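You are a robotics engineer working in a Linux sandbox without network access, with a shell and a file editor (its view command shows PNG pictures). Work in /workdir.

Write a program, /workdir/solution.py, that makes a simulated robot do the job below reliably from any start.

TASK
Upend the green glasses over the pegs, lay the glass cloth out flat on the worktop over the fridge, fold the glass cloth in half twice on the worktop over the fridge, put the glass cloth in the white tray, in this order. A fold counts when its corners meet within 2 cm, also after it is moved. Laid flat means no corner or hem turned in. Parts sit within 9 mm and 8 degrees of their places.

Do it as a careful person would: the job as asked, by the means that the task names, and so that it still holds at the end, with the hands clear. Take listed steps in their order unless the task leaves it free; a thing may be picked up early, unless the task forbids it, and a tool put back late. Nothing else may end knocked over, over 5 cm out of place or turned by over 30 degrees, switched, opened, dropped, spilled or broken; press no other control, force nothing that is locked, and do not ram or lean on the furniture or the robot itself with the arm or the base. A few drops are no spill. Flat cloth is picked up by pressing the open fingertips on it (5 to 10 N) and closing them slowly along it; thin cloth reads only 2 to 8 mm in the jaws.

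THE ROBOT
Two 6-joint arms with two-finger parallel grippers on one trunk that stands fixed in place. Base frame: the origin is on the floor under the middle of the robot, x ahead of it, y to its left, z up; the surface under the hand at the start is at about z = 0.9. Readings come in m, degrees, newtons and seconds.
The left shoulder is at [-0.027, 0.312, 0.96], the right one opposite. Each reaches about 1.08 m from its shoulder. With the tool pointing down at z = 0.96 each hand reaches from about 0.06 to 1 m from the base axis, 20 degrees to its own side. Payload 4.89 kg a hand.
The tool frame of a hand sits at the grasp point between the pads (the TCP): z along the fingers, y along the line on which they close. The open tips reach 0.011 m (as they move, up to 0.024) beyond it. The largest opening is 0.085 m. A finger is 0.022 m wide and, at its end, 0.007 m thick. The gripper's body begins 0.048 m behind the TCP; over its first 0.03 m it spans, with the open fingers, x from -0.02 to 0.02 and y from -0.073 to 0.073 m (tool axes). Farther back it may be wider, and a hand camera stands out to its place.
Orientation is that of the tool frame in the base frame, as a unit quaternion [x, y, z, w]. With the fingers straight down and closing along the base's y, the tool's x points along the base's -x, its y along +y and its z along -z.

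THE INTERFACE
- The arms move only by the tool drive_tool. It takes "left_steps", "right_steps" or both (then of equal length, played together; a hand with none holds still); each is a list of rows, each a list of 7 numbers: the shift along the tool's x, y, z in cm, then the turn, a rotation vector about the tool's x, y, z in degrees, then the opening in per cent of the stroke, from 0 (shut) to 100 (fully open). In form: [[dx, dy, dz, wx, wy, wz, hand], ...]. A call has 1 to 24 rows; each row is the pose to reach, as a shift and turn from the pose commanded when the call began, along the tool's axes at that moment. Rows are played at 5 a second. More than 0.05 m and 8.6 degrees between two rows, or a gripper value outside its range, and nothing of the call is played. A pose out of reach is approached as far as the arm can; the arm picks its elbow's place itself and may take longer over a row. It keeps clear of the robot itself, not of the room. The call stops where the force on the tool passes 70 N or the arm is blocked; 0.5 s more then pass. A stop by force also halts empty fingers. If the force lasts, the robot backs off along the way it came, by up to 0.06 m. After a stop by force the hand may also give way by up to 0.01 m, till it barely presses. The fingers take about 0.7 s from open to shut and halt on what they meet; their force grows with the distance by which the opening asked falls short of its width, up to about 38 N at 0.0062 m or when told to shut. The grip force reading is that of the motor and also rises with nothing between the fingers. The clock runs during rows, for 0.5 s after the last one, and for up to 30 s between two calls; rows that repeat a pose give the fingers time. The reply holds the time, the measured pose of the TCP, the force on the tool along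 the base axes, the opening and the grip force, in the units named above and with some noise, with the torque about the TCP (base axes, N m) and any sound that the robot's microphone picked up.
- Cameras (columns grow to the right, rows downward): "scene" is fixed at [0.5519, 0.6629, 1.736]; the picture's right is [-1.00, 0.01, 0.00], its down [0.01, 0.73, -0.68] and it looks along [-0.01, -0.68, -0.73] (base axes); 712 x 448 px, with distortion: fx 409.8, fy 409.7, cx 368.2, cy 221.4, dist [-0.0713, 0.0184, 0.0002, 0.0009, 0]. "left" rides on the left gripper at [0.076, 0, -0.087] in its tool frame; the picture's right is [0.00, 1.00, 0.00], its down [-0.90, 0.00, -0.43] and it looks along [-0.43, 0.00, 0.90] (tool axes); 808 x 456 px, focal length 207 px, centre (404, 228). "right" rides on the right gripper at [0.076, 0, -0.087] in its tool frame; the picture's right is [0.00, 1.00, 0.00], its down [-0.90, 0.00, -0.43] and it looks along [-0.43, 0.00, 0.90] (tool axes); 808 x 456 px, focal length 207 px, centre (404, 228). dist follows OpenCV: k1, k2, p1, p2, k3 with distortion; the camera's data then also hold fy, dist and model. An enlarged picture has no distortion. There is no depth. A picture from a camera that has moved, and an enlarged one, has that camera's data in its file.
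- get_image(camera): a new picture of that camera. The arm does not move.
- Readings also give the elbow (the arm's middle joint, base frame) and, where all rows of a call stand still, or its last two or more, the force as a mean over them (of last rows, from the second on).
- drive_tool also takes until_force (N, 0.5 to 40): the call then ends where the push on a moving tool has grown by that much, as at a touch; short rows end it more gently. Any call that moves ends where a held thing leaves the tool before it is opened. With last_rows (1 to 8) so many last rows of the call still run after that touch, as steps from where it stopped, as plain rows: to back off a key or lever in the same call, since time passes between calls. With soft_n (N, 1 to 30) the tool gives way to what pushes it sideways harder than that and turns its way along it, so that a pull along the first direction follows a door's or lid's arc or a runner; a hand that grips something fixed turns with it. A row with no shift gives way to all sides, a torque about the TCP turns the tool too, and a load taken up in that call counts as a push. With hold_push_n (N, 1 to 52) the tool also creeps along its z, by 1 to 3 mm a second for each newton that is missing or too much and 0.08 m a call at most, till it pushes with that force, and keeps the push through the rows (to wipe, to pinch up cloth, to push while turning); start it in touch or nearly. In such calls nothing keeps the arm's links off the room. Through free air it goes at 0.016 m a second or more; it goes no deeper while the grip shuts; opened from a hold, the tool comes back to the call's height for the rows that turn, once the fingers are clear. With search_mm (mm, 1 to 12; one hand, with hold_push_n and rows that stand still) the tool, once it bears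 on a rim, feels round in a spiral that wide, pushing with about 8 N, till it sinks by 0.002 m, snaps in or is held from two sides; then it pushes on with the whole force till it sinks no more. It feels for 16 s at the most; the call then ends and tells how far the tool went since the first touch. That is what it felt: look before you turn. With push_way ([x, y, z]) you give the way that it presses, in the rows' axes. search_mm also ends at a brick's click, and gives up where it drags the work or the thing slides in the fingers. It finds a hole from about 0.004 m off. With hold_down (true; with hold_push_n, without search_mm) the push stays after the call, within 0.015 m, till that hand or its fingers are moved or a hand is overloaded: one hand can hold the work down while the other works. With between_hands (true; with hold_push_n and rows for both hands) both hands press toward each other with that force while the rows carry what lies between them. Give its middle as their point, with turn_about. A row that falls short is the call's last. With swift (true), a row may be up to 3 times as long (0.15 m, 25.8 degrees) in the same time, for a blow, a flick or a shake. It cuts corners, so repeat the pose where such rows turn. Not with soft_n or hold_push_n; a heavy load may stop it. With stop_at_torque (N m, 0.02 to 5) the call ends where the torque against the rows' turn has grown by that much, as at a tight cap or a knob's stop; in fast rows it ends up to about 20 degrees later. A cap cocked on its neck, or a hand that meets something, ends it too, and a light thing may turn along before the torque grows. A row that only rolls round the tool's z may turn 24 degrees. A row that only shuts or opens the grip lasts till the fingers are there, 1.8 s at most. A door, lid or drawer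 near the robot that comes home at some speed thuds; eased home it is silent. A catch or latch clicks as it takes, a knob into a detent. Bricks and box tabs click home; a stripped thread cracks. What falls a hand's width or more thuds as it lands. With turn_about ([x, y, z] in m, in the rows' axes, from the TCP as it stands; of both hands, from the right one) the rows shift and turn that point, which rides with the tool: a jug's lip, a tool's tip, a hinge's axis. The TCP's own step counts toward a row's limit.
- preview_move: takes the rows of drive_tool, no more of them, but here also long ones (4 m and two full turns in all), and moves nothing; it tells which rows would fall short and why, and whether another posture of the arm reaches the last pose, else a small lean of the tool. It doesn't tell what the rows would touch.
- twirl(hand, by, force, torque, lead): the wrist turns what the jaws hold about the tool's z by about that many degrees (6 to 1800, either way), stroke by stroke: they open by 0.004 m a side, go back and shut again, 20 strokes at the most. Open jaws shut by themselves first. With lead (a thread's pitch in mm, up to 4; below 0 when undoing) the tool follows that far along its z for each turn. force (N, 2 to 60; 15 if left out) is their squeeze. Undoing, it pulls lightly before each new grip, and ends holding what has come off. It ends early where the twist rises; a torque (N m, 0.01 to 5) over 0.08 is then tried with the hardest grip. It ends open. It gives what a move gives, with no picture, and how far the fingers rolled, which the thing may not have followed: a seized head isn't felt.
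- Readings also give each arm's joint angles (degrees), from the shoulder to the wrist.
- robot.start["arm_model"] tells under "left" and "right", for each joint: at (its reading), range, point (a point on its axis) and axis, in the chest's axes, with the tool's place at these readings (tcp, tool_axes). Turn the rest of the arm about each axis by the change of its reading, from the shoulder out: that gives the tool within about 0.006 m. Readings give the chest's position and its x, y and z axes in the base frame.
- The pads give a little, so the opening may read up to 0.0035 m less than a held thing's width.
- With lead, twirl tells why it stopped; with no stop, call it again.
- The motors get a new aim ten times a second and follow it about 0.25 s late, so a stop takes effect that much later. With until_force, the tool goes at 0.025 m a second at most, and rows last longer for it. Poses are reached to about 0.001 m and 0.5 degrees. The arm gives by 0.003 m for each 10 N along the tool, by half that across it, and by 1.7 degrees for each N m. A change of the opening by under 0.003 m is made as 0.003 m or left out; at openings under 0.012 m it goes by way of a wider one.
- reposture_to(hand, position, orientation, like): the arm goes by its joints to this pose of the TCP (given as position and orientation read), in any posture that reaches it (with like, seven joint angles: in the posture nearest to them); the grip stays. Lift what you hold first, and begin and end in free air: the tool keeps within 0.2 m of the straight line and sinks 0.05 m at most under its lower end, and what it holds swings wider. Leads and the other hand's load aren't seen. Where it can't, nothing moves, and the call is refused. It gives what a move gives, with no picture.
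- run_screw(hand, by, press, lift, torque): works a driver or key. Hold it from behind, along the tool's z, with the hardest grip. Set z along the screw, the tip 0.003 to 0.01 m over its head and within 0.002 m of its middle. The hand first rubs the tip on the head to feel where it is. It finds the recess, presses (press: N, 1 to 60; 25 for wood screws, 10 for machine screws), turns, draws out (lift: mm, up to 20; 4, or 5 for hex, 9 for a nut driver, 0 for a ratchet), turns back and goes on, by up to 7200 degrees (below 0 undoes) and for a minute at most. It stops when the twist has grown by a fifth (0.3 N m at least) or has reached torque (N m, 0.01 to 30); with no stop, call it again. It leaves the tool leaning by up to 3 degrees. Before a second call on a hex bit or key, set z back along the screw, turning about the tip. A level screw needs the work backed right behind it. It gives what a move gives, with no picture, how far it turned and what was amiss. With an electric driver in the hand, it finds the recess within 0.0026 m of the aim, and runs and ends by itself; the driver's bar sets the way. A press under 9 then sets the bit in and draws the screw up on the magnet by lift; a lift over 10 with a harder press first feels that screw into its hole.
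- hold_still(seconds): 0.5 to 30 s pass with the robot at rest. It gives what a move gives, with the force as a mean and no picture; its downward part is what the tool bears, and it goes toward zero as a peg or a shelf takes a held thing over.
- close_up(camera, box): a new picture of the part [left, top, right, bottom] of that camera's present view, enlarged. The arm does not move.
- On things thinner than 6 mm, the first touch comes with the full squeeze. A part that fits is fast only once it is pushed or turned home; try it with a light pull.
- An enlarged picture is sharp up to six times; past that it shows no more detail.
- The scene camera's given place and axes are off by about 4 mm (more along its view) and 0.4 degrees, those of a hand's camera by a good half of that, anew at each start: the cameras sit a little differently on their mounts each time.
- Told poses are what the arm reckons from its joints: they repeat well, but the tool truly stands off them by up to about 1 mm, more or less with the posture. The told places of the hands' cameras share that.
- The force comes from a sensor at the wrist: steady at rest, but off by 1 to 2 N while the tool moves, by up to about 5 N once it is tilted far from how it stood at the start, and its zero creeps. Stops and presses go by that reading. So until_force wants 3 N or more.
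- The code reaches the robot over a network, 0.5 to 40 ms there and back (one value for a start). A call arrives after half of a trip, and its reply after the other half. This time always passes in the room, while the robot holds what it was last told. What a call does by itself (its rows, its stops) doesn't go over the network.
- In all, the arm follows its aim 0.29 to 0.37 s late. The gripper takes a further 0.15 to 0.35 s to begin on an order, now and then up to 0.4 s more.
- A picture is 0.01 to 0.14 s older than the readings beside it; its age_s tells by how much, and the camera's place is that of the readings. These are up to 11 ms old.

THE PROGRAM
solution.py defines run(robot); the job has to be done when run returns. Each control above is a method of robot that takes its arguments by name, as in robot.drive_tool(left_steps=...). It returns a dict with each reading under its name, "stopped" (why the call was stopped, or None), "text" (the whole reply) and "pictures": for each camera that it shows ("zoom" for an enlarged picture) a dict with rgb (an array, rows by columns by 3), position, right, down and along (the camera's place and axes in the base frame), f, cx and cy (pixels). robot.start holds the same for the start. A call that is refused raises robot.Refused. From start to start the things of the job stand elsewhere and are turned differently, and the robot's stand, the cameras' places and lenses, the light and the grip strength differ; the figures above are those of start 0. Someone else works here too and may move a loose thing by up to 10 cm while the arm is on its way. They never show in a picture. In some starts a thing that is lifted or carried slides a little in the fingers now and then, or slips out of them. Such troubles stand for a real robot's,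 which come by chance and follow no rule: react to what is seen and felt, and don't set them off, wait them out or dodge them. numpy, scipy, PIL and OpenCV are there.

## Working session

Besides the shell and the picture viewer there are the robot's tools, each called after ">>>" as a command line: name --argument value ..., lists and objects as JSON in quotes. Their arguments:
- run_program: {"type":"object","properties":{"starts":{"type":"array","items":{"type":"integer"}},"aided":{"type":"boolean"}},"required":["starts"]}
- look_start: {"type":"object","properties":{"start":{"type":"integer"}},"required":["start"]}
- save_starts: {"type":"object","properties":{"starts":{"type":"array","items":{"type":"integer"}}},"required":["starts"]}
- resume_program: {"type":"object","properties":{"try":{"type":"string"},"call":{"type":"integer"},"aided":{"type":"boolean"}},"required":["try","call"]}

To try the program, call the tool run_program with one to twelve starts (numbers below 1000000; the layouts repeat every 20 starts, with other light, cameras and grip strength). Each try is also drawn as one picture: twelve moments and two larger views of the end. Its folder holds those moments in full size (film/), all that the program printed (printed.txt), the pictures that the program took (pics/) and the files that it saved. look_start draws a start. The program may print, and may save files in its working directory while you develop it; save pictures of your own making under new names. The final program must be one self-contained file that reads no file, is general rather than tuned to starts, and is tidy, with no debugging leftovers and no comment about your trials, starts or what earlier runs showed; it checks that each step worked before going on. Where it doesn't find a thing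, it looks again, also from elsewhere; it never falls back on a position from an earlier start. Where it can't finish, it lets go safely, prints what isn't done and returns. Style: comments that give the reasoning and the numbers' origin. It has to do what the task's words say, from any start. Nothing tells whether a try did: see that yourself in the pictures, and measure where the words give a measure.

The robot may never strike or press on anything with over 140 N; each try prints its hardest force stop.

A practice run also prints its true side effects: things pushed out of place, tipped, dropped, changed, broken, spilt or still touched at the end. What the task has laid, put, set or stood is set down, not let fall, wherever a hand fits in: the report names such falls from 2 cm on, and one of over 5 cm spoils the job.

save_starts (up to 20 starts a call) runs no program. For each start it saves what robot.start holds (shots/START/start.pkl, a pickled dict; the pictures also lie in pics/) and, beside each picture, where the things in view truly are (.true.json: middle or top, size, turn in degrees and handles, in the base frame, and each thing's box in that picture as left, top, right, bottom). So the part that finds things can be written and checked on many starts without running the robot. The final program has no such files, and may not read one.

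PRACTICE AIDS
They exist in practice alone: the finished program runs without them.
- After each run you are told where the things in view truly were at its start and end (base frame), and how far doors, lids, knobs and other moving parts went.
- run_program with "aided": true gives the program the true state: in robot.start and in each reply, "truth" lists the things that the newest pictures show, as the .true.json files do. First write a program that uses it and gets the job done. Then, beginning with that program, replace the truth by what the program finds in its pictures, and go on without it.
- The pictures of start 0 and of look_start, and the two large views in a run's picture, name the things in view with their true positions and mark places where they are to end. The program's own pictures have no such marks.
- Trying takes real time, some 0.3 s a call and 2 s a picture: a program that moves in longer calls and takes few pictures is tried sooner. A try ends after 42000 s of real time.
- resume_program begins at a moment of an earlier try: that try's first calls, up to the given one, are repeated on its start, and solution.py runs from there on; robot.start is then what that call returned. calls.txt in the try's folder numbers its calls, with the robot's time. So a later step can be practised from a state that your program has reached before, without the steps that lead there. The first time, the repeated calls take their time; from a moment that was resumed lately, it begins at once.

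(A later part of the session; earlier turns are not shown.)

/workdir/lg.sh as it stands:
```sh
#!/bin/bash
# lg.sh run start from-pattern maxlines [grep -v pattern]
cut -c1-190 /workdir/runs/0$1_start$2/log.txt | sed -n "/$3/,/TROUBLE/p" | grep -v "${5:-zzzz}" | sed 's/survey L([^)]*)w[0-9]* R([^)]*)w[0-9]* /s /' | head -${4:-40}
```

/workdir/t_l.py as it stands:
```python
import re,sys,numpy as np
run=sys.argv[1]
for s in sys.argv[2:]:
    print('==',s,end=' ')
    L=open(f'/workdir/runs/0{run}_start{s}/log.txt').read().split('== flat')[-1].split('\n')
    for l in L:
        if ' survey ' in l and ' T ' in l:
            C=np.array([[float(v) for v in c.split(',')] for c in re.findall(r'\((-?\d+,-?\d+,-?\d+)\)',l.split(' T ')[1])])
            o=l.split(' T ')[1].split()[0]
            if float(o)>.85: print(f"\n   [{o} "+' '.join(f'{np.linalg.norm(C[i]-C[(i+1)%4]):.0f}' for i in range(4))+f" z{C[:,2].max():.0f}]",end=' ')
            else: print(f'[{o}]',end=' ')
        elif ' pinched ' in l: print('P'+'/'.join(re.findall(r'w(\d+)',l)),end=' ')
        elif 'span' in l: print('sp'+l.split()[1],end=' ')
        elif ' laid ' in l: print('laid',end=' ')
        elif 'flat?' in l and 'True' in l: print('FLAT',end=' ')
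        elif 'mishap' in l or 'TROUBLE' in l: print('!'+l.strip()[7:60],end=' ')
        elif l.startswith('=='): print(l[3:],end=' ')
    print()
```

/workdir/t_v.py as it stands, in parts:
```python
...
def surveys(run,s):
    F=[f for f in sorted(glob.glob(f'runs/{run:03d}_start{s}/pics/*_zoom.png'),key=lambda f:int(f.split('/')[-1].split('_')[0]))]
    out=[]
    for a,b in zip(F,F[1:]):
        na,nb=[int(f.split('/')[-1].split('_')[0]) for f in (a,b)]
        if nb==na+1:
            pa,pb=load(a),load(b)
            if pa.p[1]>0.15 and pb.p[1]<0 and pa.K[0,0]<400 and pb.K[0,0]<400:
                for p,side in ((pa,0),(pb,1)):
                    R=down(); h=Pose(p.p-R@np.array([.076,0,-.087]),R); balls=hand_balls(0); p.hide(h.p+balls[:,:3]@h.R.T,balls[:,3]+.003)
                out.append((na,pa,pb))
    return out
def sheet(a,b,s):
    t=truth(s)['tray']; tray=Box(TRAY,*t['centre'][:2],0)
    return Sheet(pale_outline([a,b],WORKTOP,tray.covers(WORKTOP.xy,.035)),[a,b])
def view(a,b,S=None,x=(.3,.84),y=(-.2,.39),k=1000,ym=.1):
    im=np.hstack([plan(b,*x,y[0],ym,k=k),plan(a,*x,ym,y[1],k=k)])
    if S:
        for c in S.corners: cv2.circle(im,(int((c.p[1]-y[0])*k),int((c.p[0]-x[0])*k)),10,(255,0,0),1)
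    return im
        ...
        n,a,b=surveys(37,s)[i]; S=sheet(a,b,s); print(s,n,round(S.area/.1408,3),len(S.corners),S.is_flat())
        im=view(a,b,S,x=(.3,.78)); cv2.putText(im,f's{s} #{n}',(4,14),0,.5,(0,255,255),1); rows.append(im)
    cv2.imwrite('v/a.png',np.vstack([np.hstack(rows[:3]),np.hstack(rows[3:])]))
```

>>> run_program --starts '[0,1,2,3,4,5,6,7,8,9,10,11]' --aided true

```text
start 0: the program ran to its end; ended at 547 s after 327 calls; force stops 0; side effects: none; picture: runs/039_start0/film.png
truly, at the start (base frame, m): peg board middle [0.861, -0.254, 0.947], turned -72.0 degrees; green juice glass middle [0.638, -0.128, 0.97], turned -93.0 degrees; green juice glass middle [0.671, -0.285, 0.97], turned -112.0 degrees; green juice glass middle [0.689, -0.37, 0.97], turned -83.0 degrees; green juice glass middle [0.68, -0.442, 0.97], turned -90.0 degrees; green juice glass middle [0.675, -0.522, 0.97], turned -99.0 degrees; glass cloth middle [0.473, -0.271, 0.916], its own corners [[0.364, -0.347, 0.901], [0.594, -0.361, 0.903], [0.588, -0.199, 0.901], [0.357, -0.215, 0.901]], 28% lying open; worktop over the fridge top [0.57, 0.06, 0.9], turned -90.0 degrees; cloth tray top [0.454, -0.483, 0.904], turned -1.0 degrees; white tray middle [0.454, -0.483, 0.915], turned -1.0 degrees
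truly, at the end (base frame, m): peg board middle [0.861, -0.254, 0.947], turned -72.0 degrees; green juice glass middle [0.904, -0.392, 0.986], turned -87.0 degrees; green juice glass middle [0.838, -0.192, 0.986], turned -129.0 degrees; green juice glass middle [0.881, -0.326, 0.986], turned -97.0 degrees; green juice glass middle [0.86, -0.259, 0.986], turned 150.0 degrees; green juice glass middle [0.817, -0.124, 0.986], turned 150.0 degrees; glass cloth middle [0.453, -0.503, 0.916], its own corners [[0.325, -0.533, 0.921], [0.38, -0.504, 0.905], [0.371, -0.39, 0.911], [0.354, -0.391, 0.905]], 31% lying open; worktop over the fridge top [0.57, 0.06, 0.9], turned -90.0 degrees; cloth tray top [0.454, -0.483, 0.904], turned -1.0 degrees; white tray middle [0.454, -0.483, 0.915], turned -1.0 degrees; small wine glass middle [0.62, 0.495, 0.976], turned -90.0 degrees
truly, parts that move: kitchen scale tare button slides from 0 (shut) to 2 (open) mm: -0 at the start, -0 to -0 on the way, -0 at the end; fridge wall switch turns from 0 (shut) to 14 (open) degrees: -0 at the start, -0 to -0 on the way, -0 at the end; kettle switch turns from 0 (shut) to 14 (open) degrees: 0 at the start, 0 to 0 on the way, 0 at the end
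filled 5 0

start 1: the program ran to its end; ended at 558 s after 336 calls; force stops 0; side effects: none; picture: runs/039_start1/film.png
truly, at the start (base frame, m): peg board middle [0.844, -0.355, 0.947], turned -86.0 degrees; green juice glass middle [0.727, -0.176, 0.97], turned -108.0 degrees; green juice glass middle [0.656, -0.282, 0.97], turned -66.0 degrees; green juice glass middle [0.716, -0.363, 0.97], turned -56.0 degrees; green juice glass middle [0.658, -0.448, 0.97], turned -85.0 degrees; green juice glass middle [0.699, -0.54, 0.97], turned -74.0 degrees; glass cloth middle [0.473, -0.271, 0.916], its own corners [[0.364, -0.347, 0.901], [0.594, -0.361, 0.903], [0.588, -0.199, 0.901], [0.357, -0.215, 0.901]], 28% lying open; worktop over the fridge top [0.57, 0.06, 0.9], turned -90.0 degrees; cloth tray top [0.477, -0.482, 0.904], turned 2.0 degrees; white tray middle [0.477, -0.482, 0.915], turned 2.0 degrees
truly, at the end (base frame, m): peg board middle [0.844, -0.355, 0.947], turned -86.0 degrees; green juice glass middle [0.857, -0.494, 0.986], turned -123.0 degrees; green juice glass middle [0.833, -0.213, 0.986], turned 178.0 degrees; green juice glass middle [0.852, -0.427, 0.986], turned 165.0 degrees; green juice glass middle [0.846, -0.354, 0.986], turned 156.0 degrees; green juice glass middle [0.838, -0.285, 0.986], turned 105.0 degrees; glass cloth middle [0.442, -0.136, 0.909], its own corners [[0.302, -0.12, 0.909], [0.349, -0.129, 0.915], [0.346, -0.047, 0.924], [0.358, -0.041, 0.917]], 27% lying open; worktop over the fridge top [0.57, 0.06, 0.9], turned -90.0 degrees; cloth tray top [0.477, -0.482, 0.904], turned 2.0 degrees; white tray middle [0.477, -0.482, 0.915], turned 2.0 degrees
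truly, parts that move: fridge wall switch turns from 0 (shut) to 14 (open) degrees: -0 at the start, -0 to -0 on the way, -0 at the end; kitchen scale tare button slides from 0 (shut) to 2 (open) mm: -0 at the start, -0 to -0 on the way, -0 at the end
filled 5 0
TROUBLE Trouble('a corner of the cloth is not where it was') 558

start 2: the program ran to its end; ended at 607 s after 364 calls; force stops 0; side effects: none; picture: runs/039_start2/film.png
truly, at the start (base frame, m): peg board middle [0.879, -0.278, 0.947], turned -88.0 degrees; green juice glass middle [0.625, -0.199, 0.97], turned -111.0 degrees; green juice glass middle [0.644, -0.282, 0.97], turned -70.0 degrees; green juice glass middle [0.738, -0.367, 0.97], turned -104.0 degrees; green juice glass middle [0.681, -0.446, 0.97], turned -92.0 degrees; green juice glass middle [0.687, -0.52, 0.97], turned -72.0 degrees; glass cloth middle [0.473, -0.271, 0.916], its own corners [[0.364, -0.347, 0.901], [0.594, -0.361, 0.903], [0.588, -0.199, 0.901], [0.357, -0.215, 0.901]], 28% lying open; worktop over the fridge top [0.57, 0.06, 0.9], turned -90.0 degrees; cloth tray top [0.485, -0.486, 0.904], turned 4.0 degrees; white tray middle [0.485, -0.486, 0.915], turned 4.0 degrees
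truly, at the end (base frame, m): peg board middle [0.879, -0.278, 0.947], turned -88.0 degrees; green juice glass middle [0.88, -0.415, 0.986], turned -138.0 degrees; green juice glass middle [0.879, -0.345, 0.986], turned -170.0 degrees; green juice glass middle [0.875, -0.134, 0.986], turned -67.0 degrees; green juice glass middle [0.876, -0.206, 0.986], turned -67.0 degrees; green juice glass middle [0.876, -0.275, 0.986], turned -98.0 degrees; glass cloth middle [0.49, -0.508, 0.917], its own corners [[0.39, -0.543, 0.905], [0.383, -0.558, 0.912], [0.392, -0.396, 0.905], [0.397, -0.402, 0.921]], 28% lying open; worktop over the fridge top [0.57, 0.06, 0.9], turned -90.0 degrees; cloth tray top [0.485, -0.486, 0.904], turned 4.0 degrees; white tray middle [0.485, -0.486, 0.915], turned 4.0 degrees
truly, parts that move: kitchen scale tare button slides from 0 (shut) to 2 (open) mm: -0 at the start, -0 to -0 on the way, -0 at the end; fridge wall switch turns from 0 (shut) to 14 (open) degrees: -0 at the start, -0 to -0 on the way, -0 at the end; top right counter drawer slides from 0 (shut) to 655 (open) mm: 0 at the start, 0 to 0 on the way, 0 at the end
filled 5 0

start 3: the program ran to its end; ended at 559 s after 340 calls; force stops 0; side effects: glass cloth is still touched; picture: runs/039_start3/film.png
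truly, at the start (base frame, m): peg board middle [0.872, -0.247, 0.947], turned -78.0 degrees; green juice glass middle [0.712, -0.091, 0.97], turned -89.0 degrees; green juice glass middle [0.641, -0.271, 0.97], turned -94.0 degrees; green juice glass middle [0.694, -0.336, 0.97], turned -87.0 degrees; green juice glass middle [0.719, -0.447, 0.97], turned -81.0 degrees; green juice glass middle [0.706, -0.533, 0.97], turned -79.0 degrees; glass cloth middle [0.473, -0.271, 0.916], its own corners [[0.364, -0.347, 0.901], [0.594, -0.361, 0.903], [0.588, -0.199, 0.901], [0.357, -0.215, 0.901]], 28% lying open; worktop over the fridge top [0.57, 0.06, 0.9], turned -90.0 degrees; cloth tray top [0.494, -0.49, 0.904], turned -1.0 degrees; white tray middle [0.494, -0.49, 0.915], turned -1.0 degrees
truly, at the end (base frame, m): peg board middle [0.872, -0.247, 0.947], turned -78.0 degrees; green juice glass middle [0.886, -0.319, 0.986], turned -161.0 degrees; green juice glass middle [0.872, -0.248, 0.986], turned -146.0 degrees; green juice glass middle [0.899, -0.387, 0.986], turned -123.0 degrees; green juice glass middle [0.858, -0.18, 0.986], turned 142.0 degrees; green juice glass middle [0.843, -0.11, 0.986], turned 140.0 degrees; glass cloth middle [0.444, -0.125, 0.913], its own corners [[0.294, -0.177, 0.905], [0.36, -0.148, 0.907], [0.358, -0.044, 0.901], [0.345, -0.049, 0.901]], 29% lying open; worktop over the fridge top [0.57, 0.06, 0.9], turned -90.0 degrees; cloth tray top [0.494, -0.49, 0.904], turned -1.0 degrees; kitchen scale tare button middle [0.864, 0.205, 0.919], slid to -0.0 (shut 0.0, open 0.002)
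truly, parts that move: kitchen scale tare button slides from 0 (shut) to 2 (open) mm: -0 at the start, -0 to -0 on the way, -0 at the end; fridge wall switch turns from 0 (shut) to 14 (open) degrees: -0 at the start, -0 to -0 on the way, -0 at the end
filled 5 0
TROUBLE Trouble('a corner of the cloth is not where it was') 559

start 4: the program ran to its end; ended at 467 s after 261 calls; force stops 0; side effects: none; picture: runs/039_start4/film.png
truly, at the start (base frame, m): peg board middle [0.8, -0.303, 0.947], turned -80.0 degrees; green juice glass middle [0.633, -0.139, 0.97], turned -89.0 degrees; green juice glass middle [0.636, -0.252, 0.97], turned -70.0 degrees; green juice glass middle [0.643, -0.331, 0.97], turned -106.0 degrees; green juice glass middle [0.671, -0.433, 0.97], turned -98.0 degrees; green juice glass middle [0.706, -0.538, 0.97], turned -93.0 degrees; glass cloth middle [0.473, -0.271, 0.916], its own corners [[0.364, -0.347, 0.901], [0.594, -0.361, 0.903], [0.588, -0.199, 0.901], [0.357, -0.215, 0.901]], 28% lying open; worktop over the fridge top [0.57, 0.06, 0.9], turned -90.0 degrees; cloth tray top [0.488, -0.484, 0.904], turned 3.0 degrees; white tray middle [0.488, -0.484, 0.915], turned 3.0 degrees
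truly, at the end (base frame, m): peg board middle [0.8, -0.303, 0.947], turned -80.0 degrees; green juice glass middle [0.812, -0.371, 0.986], turned -173.0 degrees; green juice glass middle [0.801, -0.301, 0.986], turned -151.0 degrees; green juice glass middle [0.778, -0.161, 0.986], turned -75.0 degrees; green juice glass middle [0.822, -0.438, 0.986], turned -155.0 degrees; green juice glass middle [0.788, -0.234, 0.986], turned 115.0 degrees; glass cloth middle [0.507, 0.115, 0.911], its own corners [[0.399, 0.044, 0.901], [0.5, 0.225, 0.903], [0.535, 0.2, 0.901], [0.52, 0.046, 0.901]], 29% lying open; worktop over the fridge top [0.57, 0.06, 0.9], turned -90.0 degrees; cloth tray top [0.488, -0.484, 0.904], turned 3.0 degrees; small wine glass middle [0.62, 0.495, 0.976], turned -90.0 degrees; teaspoon middle [0.65, 0.415, 0.907], turned -4.0 degrees; white tray middle [0.488, -0.484, 0.915], turned 3.0 degrees; coaster middle [0.765, 0.53, 0.903], turned -82.0 degrees; kettle switch middle [0.834, 0.492, 0.938], turned to 0.0 degrees (shut 0.0, open 14.0); kitchen scale tare button middle [0.864, 0.205, 0.919], slid to -0.0 (shut 0.0, open 0.002)
truly, parts that move: kitchen scale tare button slides from 0 (shut) to 2 (open) mm: -0 at the start, -0 to -0 on the way, -0 at the end; fridge wall switch turns from 0 (shut) to 14 (open) degrees: -0 at the start, -0 to -0 on the way, -0 at the end; kettle switch turns from 0 (shut) to 14 (open) degrees: 0 at the start, 0 to 0 on the way, 0 at the end
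glass: the right hand holds no glass
filled 5 0
TROUBLE Trouble('the cloth does not come flat') 467

start 5: the program ran to its end; ended at 567 s after 304 calls; force stops 0; side effects: none; picture: runs/039_start5/film.png
truly, at the start (base frame, m): peg board middle [0.778, -0.285, 0.947], turned -85.0 degrees; green juice glass middle [0.666, -0.118, 0.97], turned -74.0 degrees; green juice glass middle [0.677, -0.292, 0.97], turned -89.0 degrees; green juice glass middle [0.66, -0.364, 0.97], turned -89.0 degrees; green juice glass middle [0.667, -0.443, 0.97], turned -97.0 degrees; green juice glass middle [0.699, -0.557, 0.97], turned -88.0 degrees; glass cloth middle [0.473, -0.271, 0.916], its own corners [[0.364, -0.347, 0.901], [0.594, -0.36, 0.903], [0.588, -0.198, 0.901], [0.357, -0.215, 0.901]], 28% lying open; worktop over the fridge top [0.57, 0.06, 0.9], turned -90.0 degrees; cloth tray top [0.481, -0.485, 0.904], turned 0.0 degrees; white tray middle [0.481, -0.485, 0.915], turned 0.0 degrees
truly, at the end (base frame, m): peg board middle [0.778, -0.285, 0.947], turned -85.0 degrees; green juice glass middle [0.78, -0.287, 0.986], turned -106.0 degrees; green juice glass middle [0.775, -0.218, 0.986], turned -172.0 degrees; green juice glass middle [0.791, -0.425, 0.986], turned -50.0 degrees; green juice glass middle [0.785, -0.355, 0.986], turned 156.0 degrees; green juice glass middle [0.769, -0.146, 0.986], turned 175.0 degrees; glass cloth middle [0.498, 0.095, 0.912], its own corners [[0.514, -0.104, 0.922], [0.481, 0.089, 0.904], [0.533, 0.31, 0.909], [0.537, 0.05, 0.902]], 37% lying open; worktop over the fridge top [0.57, 0.06, 0.9], turned -90.0 degrees; cloth tray top [0.481, -0.485, 0.904], turned 0.0 degrees; small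 wine glass middle [0.62, 0.495, 0.976], turned -90.0 degrees; teaspoon middle [0.65, 0.415, 0.907], turned -4.0 degrees; white tray middle [0.481, -0.485, 0.915], turned 0.0 degrees; coaster middle [0.765, 0.53, 0.903], turned -82.0 degrees; kettle switch middle [0.833, 0.493, 0.938], turned to 0.0 degrees (shut 0.0, open 14.0); kitchen scale tare button middle [0.864, 0.205, 0.919], slid to -0.0 (shut 0.0, open 0.002)
truly, parts that move: fridge wall switch turns from 0 (shut) to 14 (open) degrees: -0 at the start, -0 to -0 on the way, -0 at the end; kitchen scale tare button slides from 0 (shut) to 2 (open) mm: -0 at the start, -0 to -0 on the way, -0 at the end; kettle switch turns from 0 (shut) to 14 (open) degrees: 0 at the start, 0 to 0 on the way, 0 at the end
glass: the right hand holds no glass
filled 5 0
TROUBLE Trouble('the cloth does not come flat') 566

start 6: the program ran to its end; ended at 548 s after 289 calls; force stops 0; side effects: glass cloth is still touched; picture: runs/039_start6/film.png
truly, at the start (base frame, m): peg board middle [0.842, -0.25, 0.947], turned -95.0 degrees; green juice glass middle [0.573, -0.118, 0.97], turned -103.0 degrees; green juice glass middle [0.634, -0.285, 0.97], turned -99.0 degrees; green juice glass middle [0.738, -0.34, 0.97], turned -130.0 degrees; green juice glass middle [0.707, -0.425, 0.97], turned -96.0 degrees; green juice glass middle [0.742, -0.53, 0.97], turned -116.0 degrees; glass cloth middle [0.473, -0.271, 0.916], its own corners [[0.364, -0.347, 0.901], [0.594, -0.36, 0.903], [0.588, -0.198, 0.901], [0.357, -0.215, 0.901]], 28% lying open; worktop over the fridge top [0.57, 0.06, 0.9], turned -90.0 degrees; cloth tray top [0.48, -0.478, 0.904], turned 2.0 degrees; white tray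 middle [0.48, -0.478, 0.915], turned 2.0 degrees
truly, at the end (base frame, m): peg board middle [0.841, -0.25, 0.947], turned -95.0 degrees; green juice glass middle [0.838, -0.254, 0.986], turned -6.0 degrees; green juice glass middle [0.836, -0.326, 0.986], turned 0.0 degrees; green juice glass middle [0.849, -0.115, 0.986], turned -17.0 degrees; green juice glass middle [0.842, -0.183, 0.986], turned -31.0 degrees; green juice glass middle [0.834, -0.394, 0.986], turned -140.0 degrees; glass cloth middle [0.522, 0.147, 0.913], its own corners [[0.475, 0.13, 0.902], [0.464, 0.188, 0.906], [0.512, 0.309, 0.925], [0.548, -0.069, 0.911]], 27% lying open; worktop over the fridge top [0.57, 0.06, 0.9], turned -90.0 degrees; cloth tray top [0.48, -0.478, 0.904], turned 2.0 degrees; teaspoon middle [0.65, 0.415, 0.907], turned -4.0 degrees; small wine glass middle [0.62, 0.495, 0.976], turned -90.0 degrees; white tray middle [0.48, -0.478, 0.915], turned 2.0 degrees; dimpled highball glass middle [0.625, 0.61, 0.968], turned -70.0 degrees; coaster middle [0.765, 0.53, 0.903], turned -82.0 degrees; kitchen scale tare button middle [0.864, 0.205, 0.919], slid to -0.0 (shut 0.0, open 0.002); kettle switch middle [0.833, 0.493, 0.938], turned to 0.0 degrees (shut 0.0, open 14.0)
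truly, parts that move: fridge wall switch turns from 0 (shut) to 14 (open) degrees: -0 at the start, -0 to -0 on the way, -0 at the end; kitchen scale tare button slides from 0 (shut) to 2 (open) mm: -0 at the start, -0 to -0 on the way, -0 at the end; kettle switch turns from 0 (shut) to 14 (open) degrees: 0 at the start, 0 to 0 on the way, 0 at the end
filled 5 0
TROUBLE Trouble('the cloth does not come flat') 548

start 7: the program ran to its end; ended at 559 s after 295 calls; force stops 0; side effects: none; picture: runs/039_start7/film.png
truly, at the start (base frame, m): peg board middle [0.789, -0.341, 0.947], turned -89.0 degrees; green juice glass middle [0.657, -0.084, 0.97], turned -127.0 degrees; green juice glass middle [0.692, -0.269, 0.97], turned -107.0 degrees; green juice glass middle [0.696, -0.351, 0.97], turned -88.0 degrees; green juice glass middle [0.704, -0.444, 0.97], turned -85.0 degrees; green juice glass middle [0.676, -0.528, 0.97], turned -77.0 degrees; glass cloth middle [0.473, -0.271, 0.916], its own corners [[0.364, -0.347, 0.901], [0.594, -0.361, 0.903], [0.588, -0.199, 0.901], [0.357, -0.215, 0.901]], 28% lying open; worktop over the fridge top [0.57, 0.06, 0.9], turned -90.0 degrees; cloth tray top [0.496, -0.486, 0.904], turned 0.0 degrees; white tray middle [0.496, -0.486, 0.915], turned 0.0 degrees
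truly, at the end (base frame, m): peg board middle [0.789, -0.341, 0.947], turned -89.0 degrees; green juice glass middle [0.786, -0.345, 0.986], turned -51.0 degrees; green juice glass middle [0.787, -0.414, 0.986], turned 138.0 degrees; green juice glass middle [0.786, -0.204, 0.986], turned -92.0 degrees; green juice glass middle [0.789, -0.482, 0.986], turned 136.0 degrees; green juice glass middle [0.786, -0.276, 0.986], turned 97.0 degrees; glass cloth middle [0.507, 0.094, 0.914], its own corners [[0.614, -0.045, 0.901], [0.462, 0.1, 0.901], [0.475, 0.262, 0.901], [0.436, 0.015, 0.905]], 36% lying open; worktop over the fridge top [0.57, 0.06, 0.9], turned -90.0 degrees; cloth tray top [0.496, -0.486, 0.904], turned 0.0 degrees; teaspoon middle [0.65, 0.415, 0.907], turned -4.0 degrees; small wine glass middle [0.62, 0.495, 0.976], turned -90.0 degrees; white tray middle [0.496, -0.486, 0.915], turned 0.0 degrees; coaster middle [0.765, 0.53, 0.903], turned -82.0 degrees; kitchen scale tare button middle [0.864, 0.205, 0.919], slid to -0.0 (shut 0.0, open 0.002); kettle switch middle [0.834, 0.492, 0.938], turned to 0.0 degrees (shut 0.0, open 14.0)
truly, parts that move: kitchen scale tare button slides from 0 (shut) to 2 (open) mm: -0 at the start, -0 to -0 on the way, -0 at the end; fridge wall switch turns from 0 (shut) to 14 (open) degrees: -0 at the start, -0 to -0 on the way, -0 at the end; kettle switch turns from 0 (shut) to 14 (open) degrees: 0 at the start, 0 to 0 on the way, 0 at the end
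filled 5 0
TROUBLE Trouble('the cloth does not come flat') 559

start 8: the program ran to its end; ended at 563 s after 290 calls; force stops 0; side effects: none; picture: runs/039_start8/film.png
truly, at the start (base frame, m): peg board middle [0.878, -0.253, 0.947], turned -71.0 degrees; green juice glass middle [0.691, -0.169, 0.97], turned -112.0 degrees; green juice glass middle [0.734, -0.26, 0.97], turned -104.0 degrees; green juice glass middle [0.724, -0.355, 0.97], turned -76.0 degrees; green juice glass middle [0.701, -0.437, 0.97], turned -95.0 degrees; green juice glass middle [0.667, -0.529, 0.97], turned -84.0 degrees; glass cloth middle [0.473, -0.271, 0.916], its own corners [[0.364, -0.347, 0.901], [0.594, -0.361, 0.903], [0.588, -0.199, 0.901], [0.357, -0.215, 0.901]], 28% lying open; worktop over the fridge top [0.57, 0.06, 0.9], turned -90.0 degrees; cloth tray top [0.484, -0.485, 0.904], turned 3.0 degrees; white tray middle [0.484, -0.485, 0.915], turned 3.0 degrees
truly, at the end (base frame, m): peg board middle [0.878, -0.253, 0.947], turned -71.0 degrees; green juice glass middle [0.925, -0.387, 0.986], turned -77.0 degrees; green juice glass middle [0.882, -0.255, 0.986], turned -137.0 degrees; green juice glass middle [0.903, -0.318, 0.986], turned -114.0 degrees; green juice glass middle [0.856, -0.186, 0.986], turned 164.0 degrees; green juice glass middle [0.834, -0.12, 0.986], turned 134.0 degrees; glass cloth middle [0.487, 0.072, 0.915], its own corners [[0.537, -0.018, 0.901], [0.576, 0.104, 0.901], [0.503, 0.33, 0.919], [0.545, -0.082, 0.929]], 29% lying open; worktop over the fridge top [0.57, 0.06, 0.9], turned -90.0 degrees; cloth tray top [0.484, -0.485, 0.904], turned 3.0 degrees; teaspoon middle [0.65, 0.415, 0.907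], turned -4.0 degrees; small wine glass middle [0.62, 0.495, 0.976], turned -90.0 degrees; white tray middle [0.484, -0.485, 0.915], turned 3.0 degrees; coaster middle [0.765, 0.53, 0.903], turned -82.0 degrees; kitchen scale tare button middle [0.864, 0.205, 0.919], slid to -0.0 (shut 0.0, open 0.002); kettle switch middle [0.834, 0.492, 0.938], turned to 0.0 degrees (shut 0.0, open 14.0)
truly, parts that move: fridge wall switch turns from 0 (shut) to 14 (open) degrees: -0 at the start, -0 to -0 on the way, -0 at the end; kitchen scale tare button slides from 0 (shut) to 2 (open) mm: -0 at the start, -0 to -0 on the way, -0 at the end; kettle switch turns from 0 (shut) to 14 (open) degrees: 0 at the start, 0 to 0 on the way, 0 at the end
filled 5 0
TROUBLE Trouble('the cloth does not come flat') 563

start 9: the program ran to its end; ended at 516 s after 327 calls; force stops 0; side effects: none; picture: runs/039_start9/film.png
truly, at the start (base frame, m): peg board middle [0.872, -0.307, 0.947], turned -106.0 degrees; green juice glass middle [0.566, -0.104, 0.97], turned -55.0 degrees; green juice glass middle [0.739, -0.254, 0.97], turned -87.0 degrees; green juice glass middle [0.713, -0.361, 0.97], turned -125.0 degrees; green juice glass middle [0.716, -0.438, 0.97], turned -89.0 degrees; green juice glass middle [0.696, -0.531, 0.97], turned -107.0 degrees; glass cloth middle [0.473, -0.271, 0.916], its own corners [[0.364, -0.347, 0.901], [0.594, -0.361, 0.903], [0.588, -0.199, 0.901], [0.357, -0.215, 0.901]], 28% lying open; worktop over the fridge top [0.57, 0.06, 0.9], turned -90.0 degrees; cloth tray top [0.48, -0.494, 0.904], turned 0.0 degrees; white tray middle [0.48, -0.494, 0.915], turned 0.0 degrees
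truly, at the end (base frame, m): peg board middle [0.872, -0.307, 0.947], turned -106.0 degrees; green juice glass middle [0.85, -0.379, 0.986], turned -126.0 degrees; green juice glass middle [0.829, -0.444, 0.986], turned 176.0 degrees; green juice glass middle [0.888, -0.245, 0.986], turned 35.0 degrees; green juice glass middle [0.908, -0.177, 0.986], turned -170.0 degrees; green juice glass middle [0.87, -0.309, 0.986], turned -71.0 degrees; glass cloth middle [0.483, -0.503, 0.918], its own corners [[0.381, -0.538, 0.908], [0.411, -0.513, 0.905], [0.395, -0.398, 0.916], [0.386, -0.409, 0.917]], 25% lying open; worktop over the fridge top [0.57, 0.06, 0.9], turned -90.0 degrees; cloth tray top [0.48, -0.494, 0.904], turned 0.0 degrees; white tray middle [0.48, -0.494, 0.915], turned 0.0 degrees
truly, parts that move: kitchen scale tare button slides from 0 (shut) to 2 (open) mm: -0 at the start, -0 to -0 on the way, -0 at the end; fridge wall switch turns from 0 (shut) to 14 (open) degrees: -0 at the start, -0 to -0 on the way, -0 at the end; kettle switch turns from 0 (shut) to 14 (open) degrees: 0 at the start, 0 to 0 on the way, 0 at the end
filled 5 0

start 10: the program ran to its end; ended at 471 s after 274 calls; force stops 0; side effects: glass cloth is still touched; picture: runs/039_start10/film.png
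truly, at the start (base frame, m): peg board middle [0.865, -0.294, 0.947], turned -70.0 degrees; green juice glass middle [0.641, -0.114, 0.97], turned -64.0 degrees; green juice glass middle [0.642, -0.263, 0.97], turned -109.0 degrees; green juice glass middle [0.711, -0.337, 0.97], turned -89.0 degrees; green juice glass middle [0.715, -0.406, 0.97], turned -101.0 degrees; green juice glass middle [0.67, -0.507, 0.97], turned -129.0 degrees; glass cloth middle [0.473, -0.271, 0.916], its own corners [[0.364, -0.347, 0.901], [0.594, -0.36, 0.903], [0.588, -0.198, 0.901], [0.357, -0.215, 0.901]], 28% lying open; worktop over the fridge top [0.57, 0.06, 0.9], turned -90.0 degrees; cloth tray top [0.471, -0.481, 0.904], turned 0.0 degrees; white tray middle [0.471, -0.481, 0.915], turned 0.0 degrees
truly, at the end (base frame, m): peg board middle [0.865, -0.294, 0.947], turned -70.0 degrees; green juice glass middle [0.841, -0.229, 0.986], turned -161.0 degrees; green juice glass middle [0.818, -0.163, 0.986], turned -134.0 degrees; green juice glass middle [0.864, -0.294, 0.986], turned -150.0 degrees; green juice glass middle [0.912, -0.426, 0.986], turned 178.0 degrees; green juice glass middle [0.889, -0.361, 0.986], turned -164.0 degrees; glass cloth middle [0.518, -0.028, 0.907], its own corners [[0.414, -0.159, 0.901], [0.426, -0.181, 0.904], [0.409, 0.107, 0.908], [0.421, 0.094, 0.913]], 46% lying open; worktop over the fridge top [0.57, 0.06, 0.9], turned -90.0 degrees; kitchen scale tare button middle [0.864, 0.205, 0.919], slid to -0.0 (shut 0.0, open 0.002); teaspoon middle [0.65, 0.415, 0.907], turned -4.0 degrees; small wine glass middle [0.62, 0.495, 0.976], turned -90.0 degrees; kitchen scale middle [0.95, 0.26, 0.909], turned -90.0 degrees
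truly, parts that move: kitchen scale tare button slides from 0 (shut) to 2 (open) mm: -0 at the start, -0 to -0 on the way, -0 at the end; fridge wall switch turns from 0 (shut) to 14 (open) degrees: -0 at the start, -0 to -0 on the way, -0 at the end; kettle switch turns from 0 (shut) to 14 (open) degrees: 0 at the start, 0 to 0 on the way, 0 at the end
glass: the right hand holds no glass
filled 5 0
TROUBLE Trouble('a corner of the cloth is not where it was') 471

start 11: the program ran to its end; ended at 482 s after 264 calls; force stops 0; side effects: none; picture: runs/039_start11/film.png
truly, at the start (base frame, m): peg board middle [0.834, -0.344, 0.947], turned -92.0 degrees; green juice glass middle [0.662, -0.16, 0.97], turned -101.0 degrees; green juice glass middle [0.689, -0.271, 0.97], turned -104.0 degrees; green juice glass middle [0.657, -0.339, 0.97], turned -89.0 degrees; green juice glass middle [0.727, -0.347, 0.97], turned -86.0 degrees; green juice glass middle [0.73, -0.499, 0.97], turned -121.0 degrees; glass cloth middle [0.473, -0.271, 0.916], its own corners [[0.364, -0.347, 0.901], [0.594, -0.36, 0.903], [0.588, -0.198, 0.901], [0.357, -0.215, 0.901]], 28% lying open; worktop over the fridge top [0.57, 0.06, 0.9], turned -90.0 degrees; cloth tray top [0.491, -0.493, 0.904], turned -2.0 degrees; white tray middle [0.491, -0.493, 0.915], turned -2.0 degrees
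truly, at the end (base frame, m): peg board middle [0.834, -0.344, 0.947], turned -92.0 degrees; green juice glass middle [0.837, -0.344, 0.986], turned 1.0 degrees; green juice glass middle [0.842, -0.204, 0.986], turned -166.0 degrees; green juice glass middle [0.83, -0.415, 0.986], turned -171.0 degrees; green juice glass middle [0.837, -0.273, 0.986], turned -28.0 degrees; green juice glass middle [0.829, -0.483, 0.986], turned 166.0 degrees; glass cloth middle [0.496, 0.091, 0.918], its own corners [[0.506, 0.325, 0.919], [0.513, -0.053, 0.901], [0.464, -0.024, 0.902], [0.459, 0.112, 0.901]], 25% lying open; worktop over the fridge top [0.57, 0.06, 0.9], turned -90.0 degrees; cloth tray top [0.491, -0.493, 0.904], turned -2.0 degrees; white tray middle [0.491, -0.493, 0.915], turned -2.0 degrees
truly, parts that move: kitchen scale tare button slides from 0 (shut) to 2 (open) mm: -0 at the start, -0 to -0 on the way, -0 at the end; fridge wall switch turns from 0 (shut) to 14 (open) degrees: -0 at the start, -0 to -0 on the way, -0 at the end; kettle lid turns from 0 (shut) to 82 (open) degrees: -0 at the start, -0 to -0 on the way, -0 at the end
filled 5 0
TROUBLE Trouble('the cloth does not come flat') 482
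```

```bash
cd /workdir; sed -i 's/re.findall(r.w(\\d+).,l)/re.findall(r"w([\\d.]+)",l)/' t_l.py; python3 t_l.py 39 0 1 2 3 4 5 6 7 8 9 10 11
```

```text
== 0 [0.28] [0.45] P2.3/2.7 sp0.377 laid 
   [1.0 427 307 438 307 z3] fold1 P2.0/2.7 sp0.269 laid laid [0.51] fold2 P4.3/0.0 P3.1/3.9 laid [0.32] tray P3.1/0.0 P3.1/4.3 laid 
== 1 [0.28] [0.6] P2.7/2.4 sp0.341 laid 
   [0.97 429 299 441 299 z3] P0.0/2.4 P2.4/2.7 sp0.373 laid 
   [0.99 429 284 426 309 z4] fold1 P1.5/2.7 sp0.288 laid [0.51] fold2 P2.4/0.0 P2.4/4.4 laid laid laid [0.27] tray ! Trouble('a corner of the cloth is not where it was') 
== 2 [0.28] [0.47] P3.1/2.3 sp0.368 laid 
   [1.0 411 310 435 286 z3] P1.2/2.7 P2.3/2.7 sp0.372 laid 
   [1.0 433 310 430 304 z2] fold1 P2.0/2.3 sp0.285 laid [0.51] fold2 P5.1/0.0 P4.7/3.1 laid laid laid [0.28] tray P5.1/0.0 P5.1/3.5 laid 
== 3 [0.28] [0.49] P2.8/2.8 sp0.357 laid 
   [0.99 410 305 432 276 z3] P2.8/2.8 sp0.381 laid 
   [1.0 433 311 432 309 z13] fold1 P2.4/3.2 sp0.27 laid laid [0.49] fold2 P4.4/0.0 P4.4/5.2 laid laid laid [0.3] tray P4.8/0.0 ! Trouble('a corner of the cloth is not where it was') 
== 4 
== 5 
== 6 
== 7 
== 8 
== 9 [0.28] [0.44] P2.4/3.3 sp0.361 laid 
   [1.0 440 303 438 310 z4] fold1 P2.1/3.3 sp0.273 laid [0.51] fold2 P3.3/0.0 P3.3/3.6 laid laid laid [0.27] tray P3.6/0.0 P3.6/3.3 laid 
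== 10 [0.28] [0.49] P3.2/2.3 sp0.356 laid 
   [1.0 430 312 440 308 z1] fold1 P2.1/3.6 sp0.279 laid [0.5] fold2 P4.0/0.0 ! Trouble('a corner of the cloth is not where it was') 
== 11 
```

```bash
cd /workdir; sed -i "s/\.split('== flat')\[-1\]/.split('== flat',1)[-1].split('Traceback')[0]/" t_l.py; python3 t_l.py 39 4 5 6 7 8 11; for s in 4 5 11; do echo "-- $s"; ./lg.sh 39 $s "== flat" 14 dent; done
```

```text
== 4 [0.28] [0.54] P2.4/0.0 [0.37] P6.4/0.0 [0.29] !a corner of the cloth is not where it was [0.29] !a corner of the cloth is not where it was [0.29] !a corner of the cloth is not where it was [0.29] !a corner of the cloth is not where it was ! Trouble('the cloth does not come flat') 467 
== 5 [0.28] [0.47] P2.6/3.3 sp0.354 laid 
   [1.0 410 306 434 282 z4] P0.0/2.3 P4.0/2.3 !the cloth is not in the fingers [0.39] P2.6/2.3 sp0.198 laid [0.49] P10.6/0.0 [0.39] P2.6/0.0 [0.37] !a corner of the cloth is not where it was ! Trouble('the cloth does not come flat') 566 
== 6 [0.28] [0.47] P3.2/2.1 sp0.353 laid 
   [0.99 401 308 435 282 z2] P0.7/2.8 P2.4/2.8 sp0.379 laid 
   [0.99 432 304 430 307 z2] P2.8/1.8 !the cloth is not in the fingers [0.34] P8.8/0.0 [0.28] P3.2/0.0 [0.31] P4.9/0.0 ! Trouble('the cloth does not come flat') 548 
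== 7 [0.28] [0.46] P3.2/2.9 sp0.358 laid 
   [0.99 403 306 433 286 z1] P3.2/2.9 sp0.378 laid 
   [0.97 435 270 427 304 z3] P2.9/1.3 P2.9/1.9 sp0.391 !the cloth is not in the fingers 
   [0.99 409 296 412 287 z1] P2.4/0.0 [0.4] P3.2/0.0 [0.33] P8.3/0.0 ! Trouble('the cloth does not come flat') 559 
== 8 [0.28] [0.48] P2.8/2.1 sp0.349 laid 
   [0.99 391 312 434 279 z1] P0.0/2.3 P2.3/2.8 sp0.373 laid 
   [0.98 419 274 424 311 z2] P2.8/2.3 !the cloth is not in the fingers [0.33] P2.3/0.0 [0.32] P2.8/0.0 [0.28] P2.8/0.0 ! Trouble('the cloth does not come flat') 563 
== 11 [0.28] [0.47] P2.3/2.1 sp0.363 laid 
   [0.98 407 310 439 294 z3] P1.6/2.9 !the cloth is not in the fingers [0.45] P2.3/0.0 [0.37] P2.3/0.0 [0.25] !a corner of the cloth is not where it was [0.25] !a corner of the cloth is not where it was ! Trouble('the cloth does not come flat') 482 
-- 4
== flat
   S 0.242 (135,229,144,226) (359,-349)39L34
347 survey L(570,209,335)w0.0 R(561,-229,327)w0.0 T 0.28 (364,-347,1) (594,-361,3) (588,-199,1) (357,-215,1) 
   S 0.512 (182,256,239,303) (340,-346)61L91 (596,-332)124S90
360 survey L(570,209,335)w0.0 R(560,-232,325)w0.0 T 0.54 (347,-345,1) (601,-334,3) (650,-133,1) (355,-183,1) 
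   tip (340,-346) (349,-347)
375 pinched L(362,-328,0)w2.4 R(449,-451,293)w0.0 T 0.52 (355,-344,25) (601,-334,3) (650,-133,1) (355,-189,1) 
   S 0.361 (516,179,501,57) (441,-135)49S83 (619,-104)153L75 (543,388)-148S41
391 survey L(571,211,331)w0.0 R(559,-231,324)w0.0 T 0.37 (502,320,19) (436,-72,3) (625,-103,3) (505,96,1) 
   tip (441,-135) (446,-137)
408 pinched L(463,-118,1)w6.4 R(449,-451,294)w0.0 T 0.36 (470,303,1) (455,-93,1) (601,-121,2) (505,96,1) 
   S 0.28 (387,178,396,52)
425 survey L(571,211,330)w0.0 R(559,-231,325)w0.0 T 0.29 (399,44,1) (500,225,3) (535,200,1) (520,46,1) 
   mishap a corner of the cloth is not where it was
-- 5
== flat
   S 0.244 (132,227,151,230) (367,-346)39L33
351 survey L(570,210,335)w0.0 R(560,-229,326)w0.0 T 0.28 (364,-347,1) (594,-360,3) (588,-198,1) (357,-215,1) 
   S 0.448 (176,267,208,274) (434,-303)85L98 (638,-131)160S92
364 survey L(570,209,335)w0.0 R(560,-230,326)w0.0 T 0.47 (433,-304,1) (638,-132,3) (635,-28,2) (368,-165,1) 
   option False (0, 180) 42 0.044
   tip (638,-131) (638,-130)
   tip (434,-303) (434,-302)
382 pinched L(607,-121,1)w2.6 R(438,-268,1)w3.3 T 0.48 (435,-278,0) (616,-124,0) (639,-22,3) (368,-165,1) 
   span 0.354 [-0.6 -1.9  0.6] [ 0.9  2.6 -0.7]
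392 hang L(500,280,355)w2.6 R(500,-82,358)w2.0 T 0.17 (500,-85,355) (503,285,347) (473,326,100) (475,-109,100) 
400 laid L(630,267,3)w2.6 R(628,-65,3)w2.0 T 0.94 (628,-69,1) (636,274,1) (368,328,3) (367,-110,1) 
   S 0.985 (435,289,428,304) (373,-103)50S89 (683,318)-129S71 (380,332)-48L89
408 survey L(570,209,334)w0.0 R(559,-227,325)w0.0 T 1.0 (652,-93,1) (685,316,3) (379,330,4) (370,-104,1) 
-- 11
== flat
   S 0.253 (131,224,160,229) (366,-345)38L33 (591,-359)135S90
317 survey L(570,210,333)w0.0 R(560,-230,326)w0.0 T 0.28 (364,-347,1) (594,-360,3) (588,-198,1) (357,-215,1) 
   S 0.448 (180,265,202,269) (331,-148)-11S51 (422,-304)82L99 (635,-146)158S87
330 survey L(570,210,333)w0.0 R(558,-229,326)w0.0 T 0.47 (426,-303,1) (638,-145,3) (637,-49,2) (360,-160,1) 
   option False (0, 180) 38 0.094
   tip (635,-146) (640,-142)
   tip (422,-304) (425,-300)
352 pinched L(609,-133,1)w2.3 R(429,-267,1)w2.1 T 0.47 (431,-276,1) (618,-139,0) (642,-44,3) (360,-160,1) 
   span 0.363 [-0.5 -3.3  0.2] [-0.5  2.9  0. ]
363 hang L(500,285,360)w2.3 R(500,-86,360)w1.6 T 0.14 (507,-79,346) (505,287,351) (498,346,110) (501,-81,78) 
372 laid L(628,272,3)w2.3 R(628,-71,3)w1.6 T 0.94 (630,-70,1) (637,277,1) (369,332,1) (373,-106,1) 
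   S 0.98 (441,304,417,310) (377,-111)52S89 (680,319)-131S79 (372,330)-45L89
379 survey L(569,210,334)w0.0 R(560,-229,326)w0.0 T 0.98 (672,-90,1) (684,317,3) (374,328,1) (379,-111,1) 
```

```bash
cd /workdir; sed -i 's/balls\[:,3\]+.003/balls[:,3]+.006/' t_v.py; cat > t_a.py <<'E'
from t_v import *
rows=[]
for s,i in ((0,2),(9,2),(2,2),(5,2),(7,2),(8,2),(11,2),(1,2)):
    n,a,b=surveys(39,s)[i]; S=sheet(a,b,s)
    im=view(a,b,S,x=(.33,.73),y=(-.16,.37),k=720); cv2.putText(im,f's{s} #{n}',(4,14),0,.5,(0,255,255),1); rows.append(im)
cv2.imwrite('v/a.png',np.vstack([np.hstack(rows[:4]),np.hstack(rows[4:])]))
E
python3 t_a.py; for s in 0 1 2 3 5 6 7 8 9 10 11; do grep -A12 "== flat" runs/039_start$s/log.txt | grep -E "pinched|option" | cut -c1-150 | tr '\n' ' '; echo; grep -A14 "== flat" runs/039_start$s/log.txt | grep -E "laid|hang" | cut -c1-150; done
```

```text
   option False (0, 180) 40 0.096 349 pinched L(606,-127,0)w2.3 R(434,-270,1)w2.7 T 0.46 (434,-277,0) (615,-135,0) (642,-42,4) (369,-166,1)  
361 hang L(500,293,361)w2.3 R(500,-93,360)w2.7 T 0.14 (499,-93,357) (508,292,350) (503,301,75) (485,-135,102) 
369 laid L(629,278,3)w2.3 R(630,-75,3)w2.7 T 0.95 (629,-76,1) (640,282,1) (354,308,3) (372,-131,1) 
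   option False (0, 180) 42 0.081 355 pinched L(649,-103,1)w2.7 R(411,-344,2)w2.4 T 0.57 (408,-362,1) (663,-95,1) (614,-16,1) (348,-234,1)  
363 hang L(501,274,357)w2.7 R(501,-75,357)w2.4 T 0.17 (511,-105,342) (509,285,344) (461,331,120) (470,-104,112) 
372 laid L(628,261,3)w2.7 R(630,-59,4)w2.0 T 0.89 (639,-85,14) (638,276,1) (372,329,3) (381,-112,1) 
   option False (0, 180) 41 0.098 351 pinched L(603,-120,1)w3.1 R(434,-266,1)w2.3 T 0.46 (436,-277,0) (614,-124,0) (638,-27,3) (368,-169,1)  
362 hang L(500,288,360)w2.7 R(500,-88,360)w2.3 T 0.16 (502,-87,356) (512,291,350) (495,317,93) (486,-118,102) 
371 laid L(628,273,3)w2.7 R(629,-75,3)w2.3 T 0.93 (631,-75,1) (642,278,1) (362,316,3) (372,-122,1) 
   option False (0, 180) 43 0.095 350 pinched L(608,-128,1)w2.8 R(438,-278,1)w2.8 T 0.49 (440,-287,0) (619,-131,0) (635,-8,6) (362,-179,1)  
361 hang L(501,282,356)w2.8 R(500,-83,358)w2.8 T 0.17 (503,-80,349) (505,288,347) (479,329,101) (487,-106,99) 
369 laid L(630,269,4)w2.8 R(627,-68,3)w2.8 T 0.94 (631,-68,1) (637,278,1) (367,328,3) (370,-108,1) 
   option False (0, 180) 42 0.044 382 pinched L(607,-121,1)w2.6 R(438,-268,1)w3.3 T 0.48 (435,-278,0) (616,-124,0) (639,-22,3) (368,-165,1)  
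392 hang L(500,280,355)w2.6 R(500,-82,358)w2.0 T 0.17 (500,-85,355) (503,285,347) (473,326,100) (475,-109,100) 
400 laid L(630,267,3)w2.6 R(628,-65,3)w2.0 T 0.94 (628,-69,1) (636,274,1) (368,328,3) (367,-110,1) 
   option False (0, 180) 39 0.093 353 pinched L(605,-120,1)w3.2 R(426,-269,1)w2.1 T 0.47 (427,-276,0) (619,-133,1) (644,-41,2) (362,-156,1)  
363 hang L(501,281,358)w3.2 R(500,-80,358)w2.1 T 0.18 (502,-80,355) (519,276,345) (480,331,104) (489,-102,99) 
371 laid L(630,267,3)w3.2 R(629,-68,2)w2.1 T 0.93 (632,-68,1) (652,267,1) (382,337,1) (368,-100,1) 
   option False (0, 180) 38 0.074 353 pinched L(606,-127,2)w3.2 R(427,-269,1)w2.9 T 0.46 (428,-278,0) (613,-139,0) (644,-48,3) (366,-159,1)  
364 hang L(500,283,360)w3.2 R(500,-83,360)w2.9 T 0.18 (502,-81,350) (510,281,349) (474,338,113) (489,-96,101) 
373 laid L(629,268,3)w3.2 R(628,-69,3)w2.9 T 0.92 (632,-71,1) (641,270,1) (377,337,1) (372,-100,1) 
   option False (0, 180) 39 0.096 350 pinched L(607,-120,1)w2.8 R(435,-263,1)w2.1 T 0.48 (434,-271,0) (620,-127,0) (642,-28,3) (363,-154,1)  
360 hang L(501,278,357)w2.8 R(501,-79,358)w2.1 T 0.16 (503,-80,355) (511,278,345) (484,331,100) (486,-104,99) 
369 laid L(630,263,4)w2.8 R(630,-63,4)w2.1 T 0.92 (631,-64,1) (644,267,1) (377,335,1) (372,-102,1) 
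   option False (0, 180) 39 0.095 340 pinched L(606,-139,0)w2.4 R(435,-270,1)w3.3 T 0.45 (438,-281,0) (610,-146,0) (641,-65,2) (368,-166,1)  
351 hang L(500,285,360)w2.4 R(499,-85,360)w2.1 T 0.19 (504,-83,353) (507,285,354) (493,333,112) (484,-103,103) 
360 laid L(628,271,3)w2.4 R(629,-72,4)w2.1 T 0.92 (635,-71,1) (638,273,1) (385,333,2) (369,-106,1) 
   option False (0, 180) 35 0.083 377 pinched L(617,-111,2)w3.2 R(390,-273,1)w2.3 T 0.5 (387,-283,0) (632,-117,1) (632,-28,2) (369,-166,1)  
386 hang L(500,282,356)w3.2 R(501,-83,355)w2.3 T 0.15 (518,-79,343) (516,283,345) (460,343,106) (498,-80,71) 
394 laid L(630,266,4)w3.2 R(629,-67,4)w2.3 T 0.92 (649,-68,3) (648,269,1) (377,337,1) (375,-103,1) 
   option False (0, 180) 38 0.094 352 pinched L(609,-133,1)w2.3 R(429,-267,1)w2.1 T 0.47 (431,-276,1) (618,-139,0) (642,-44,3) (360,-160,1)  
363 hang L(500,285,360)w2.3 R(500,-86,360)w1.6 T 0.14 (507,-79,346) (505,287,351) (498,346,110) (501,-81,78) 
372 laid L(628,272,3)w2.3 R(628,-71,3)w1.6 T 0.94 (630,-70,1) (637,277,1) (369,332,1) (373,-106,1) 
```

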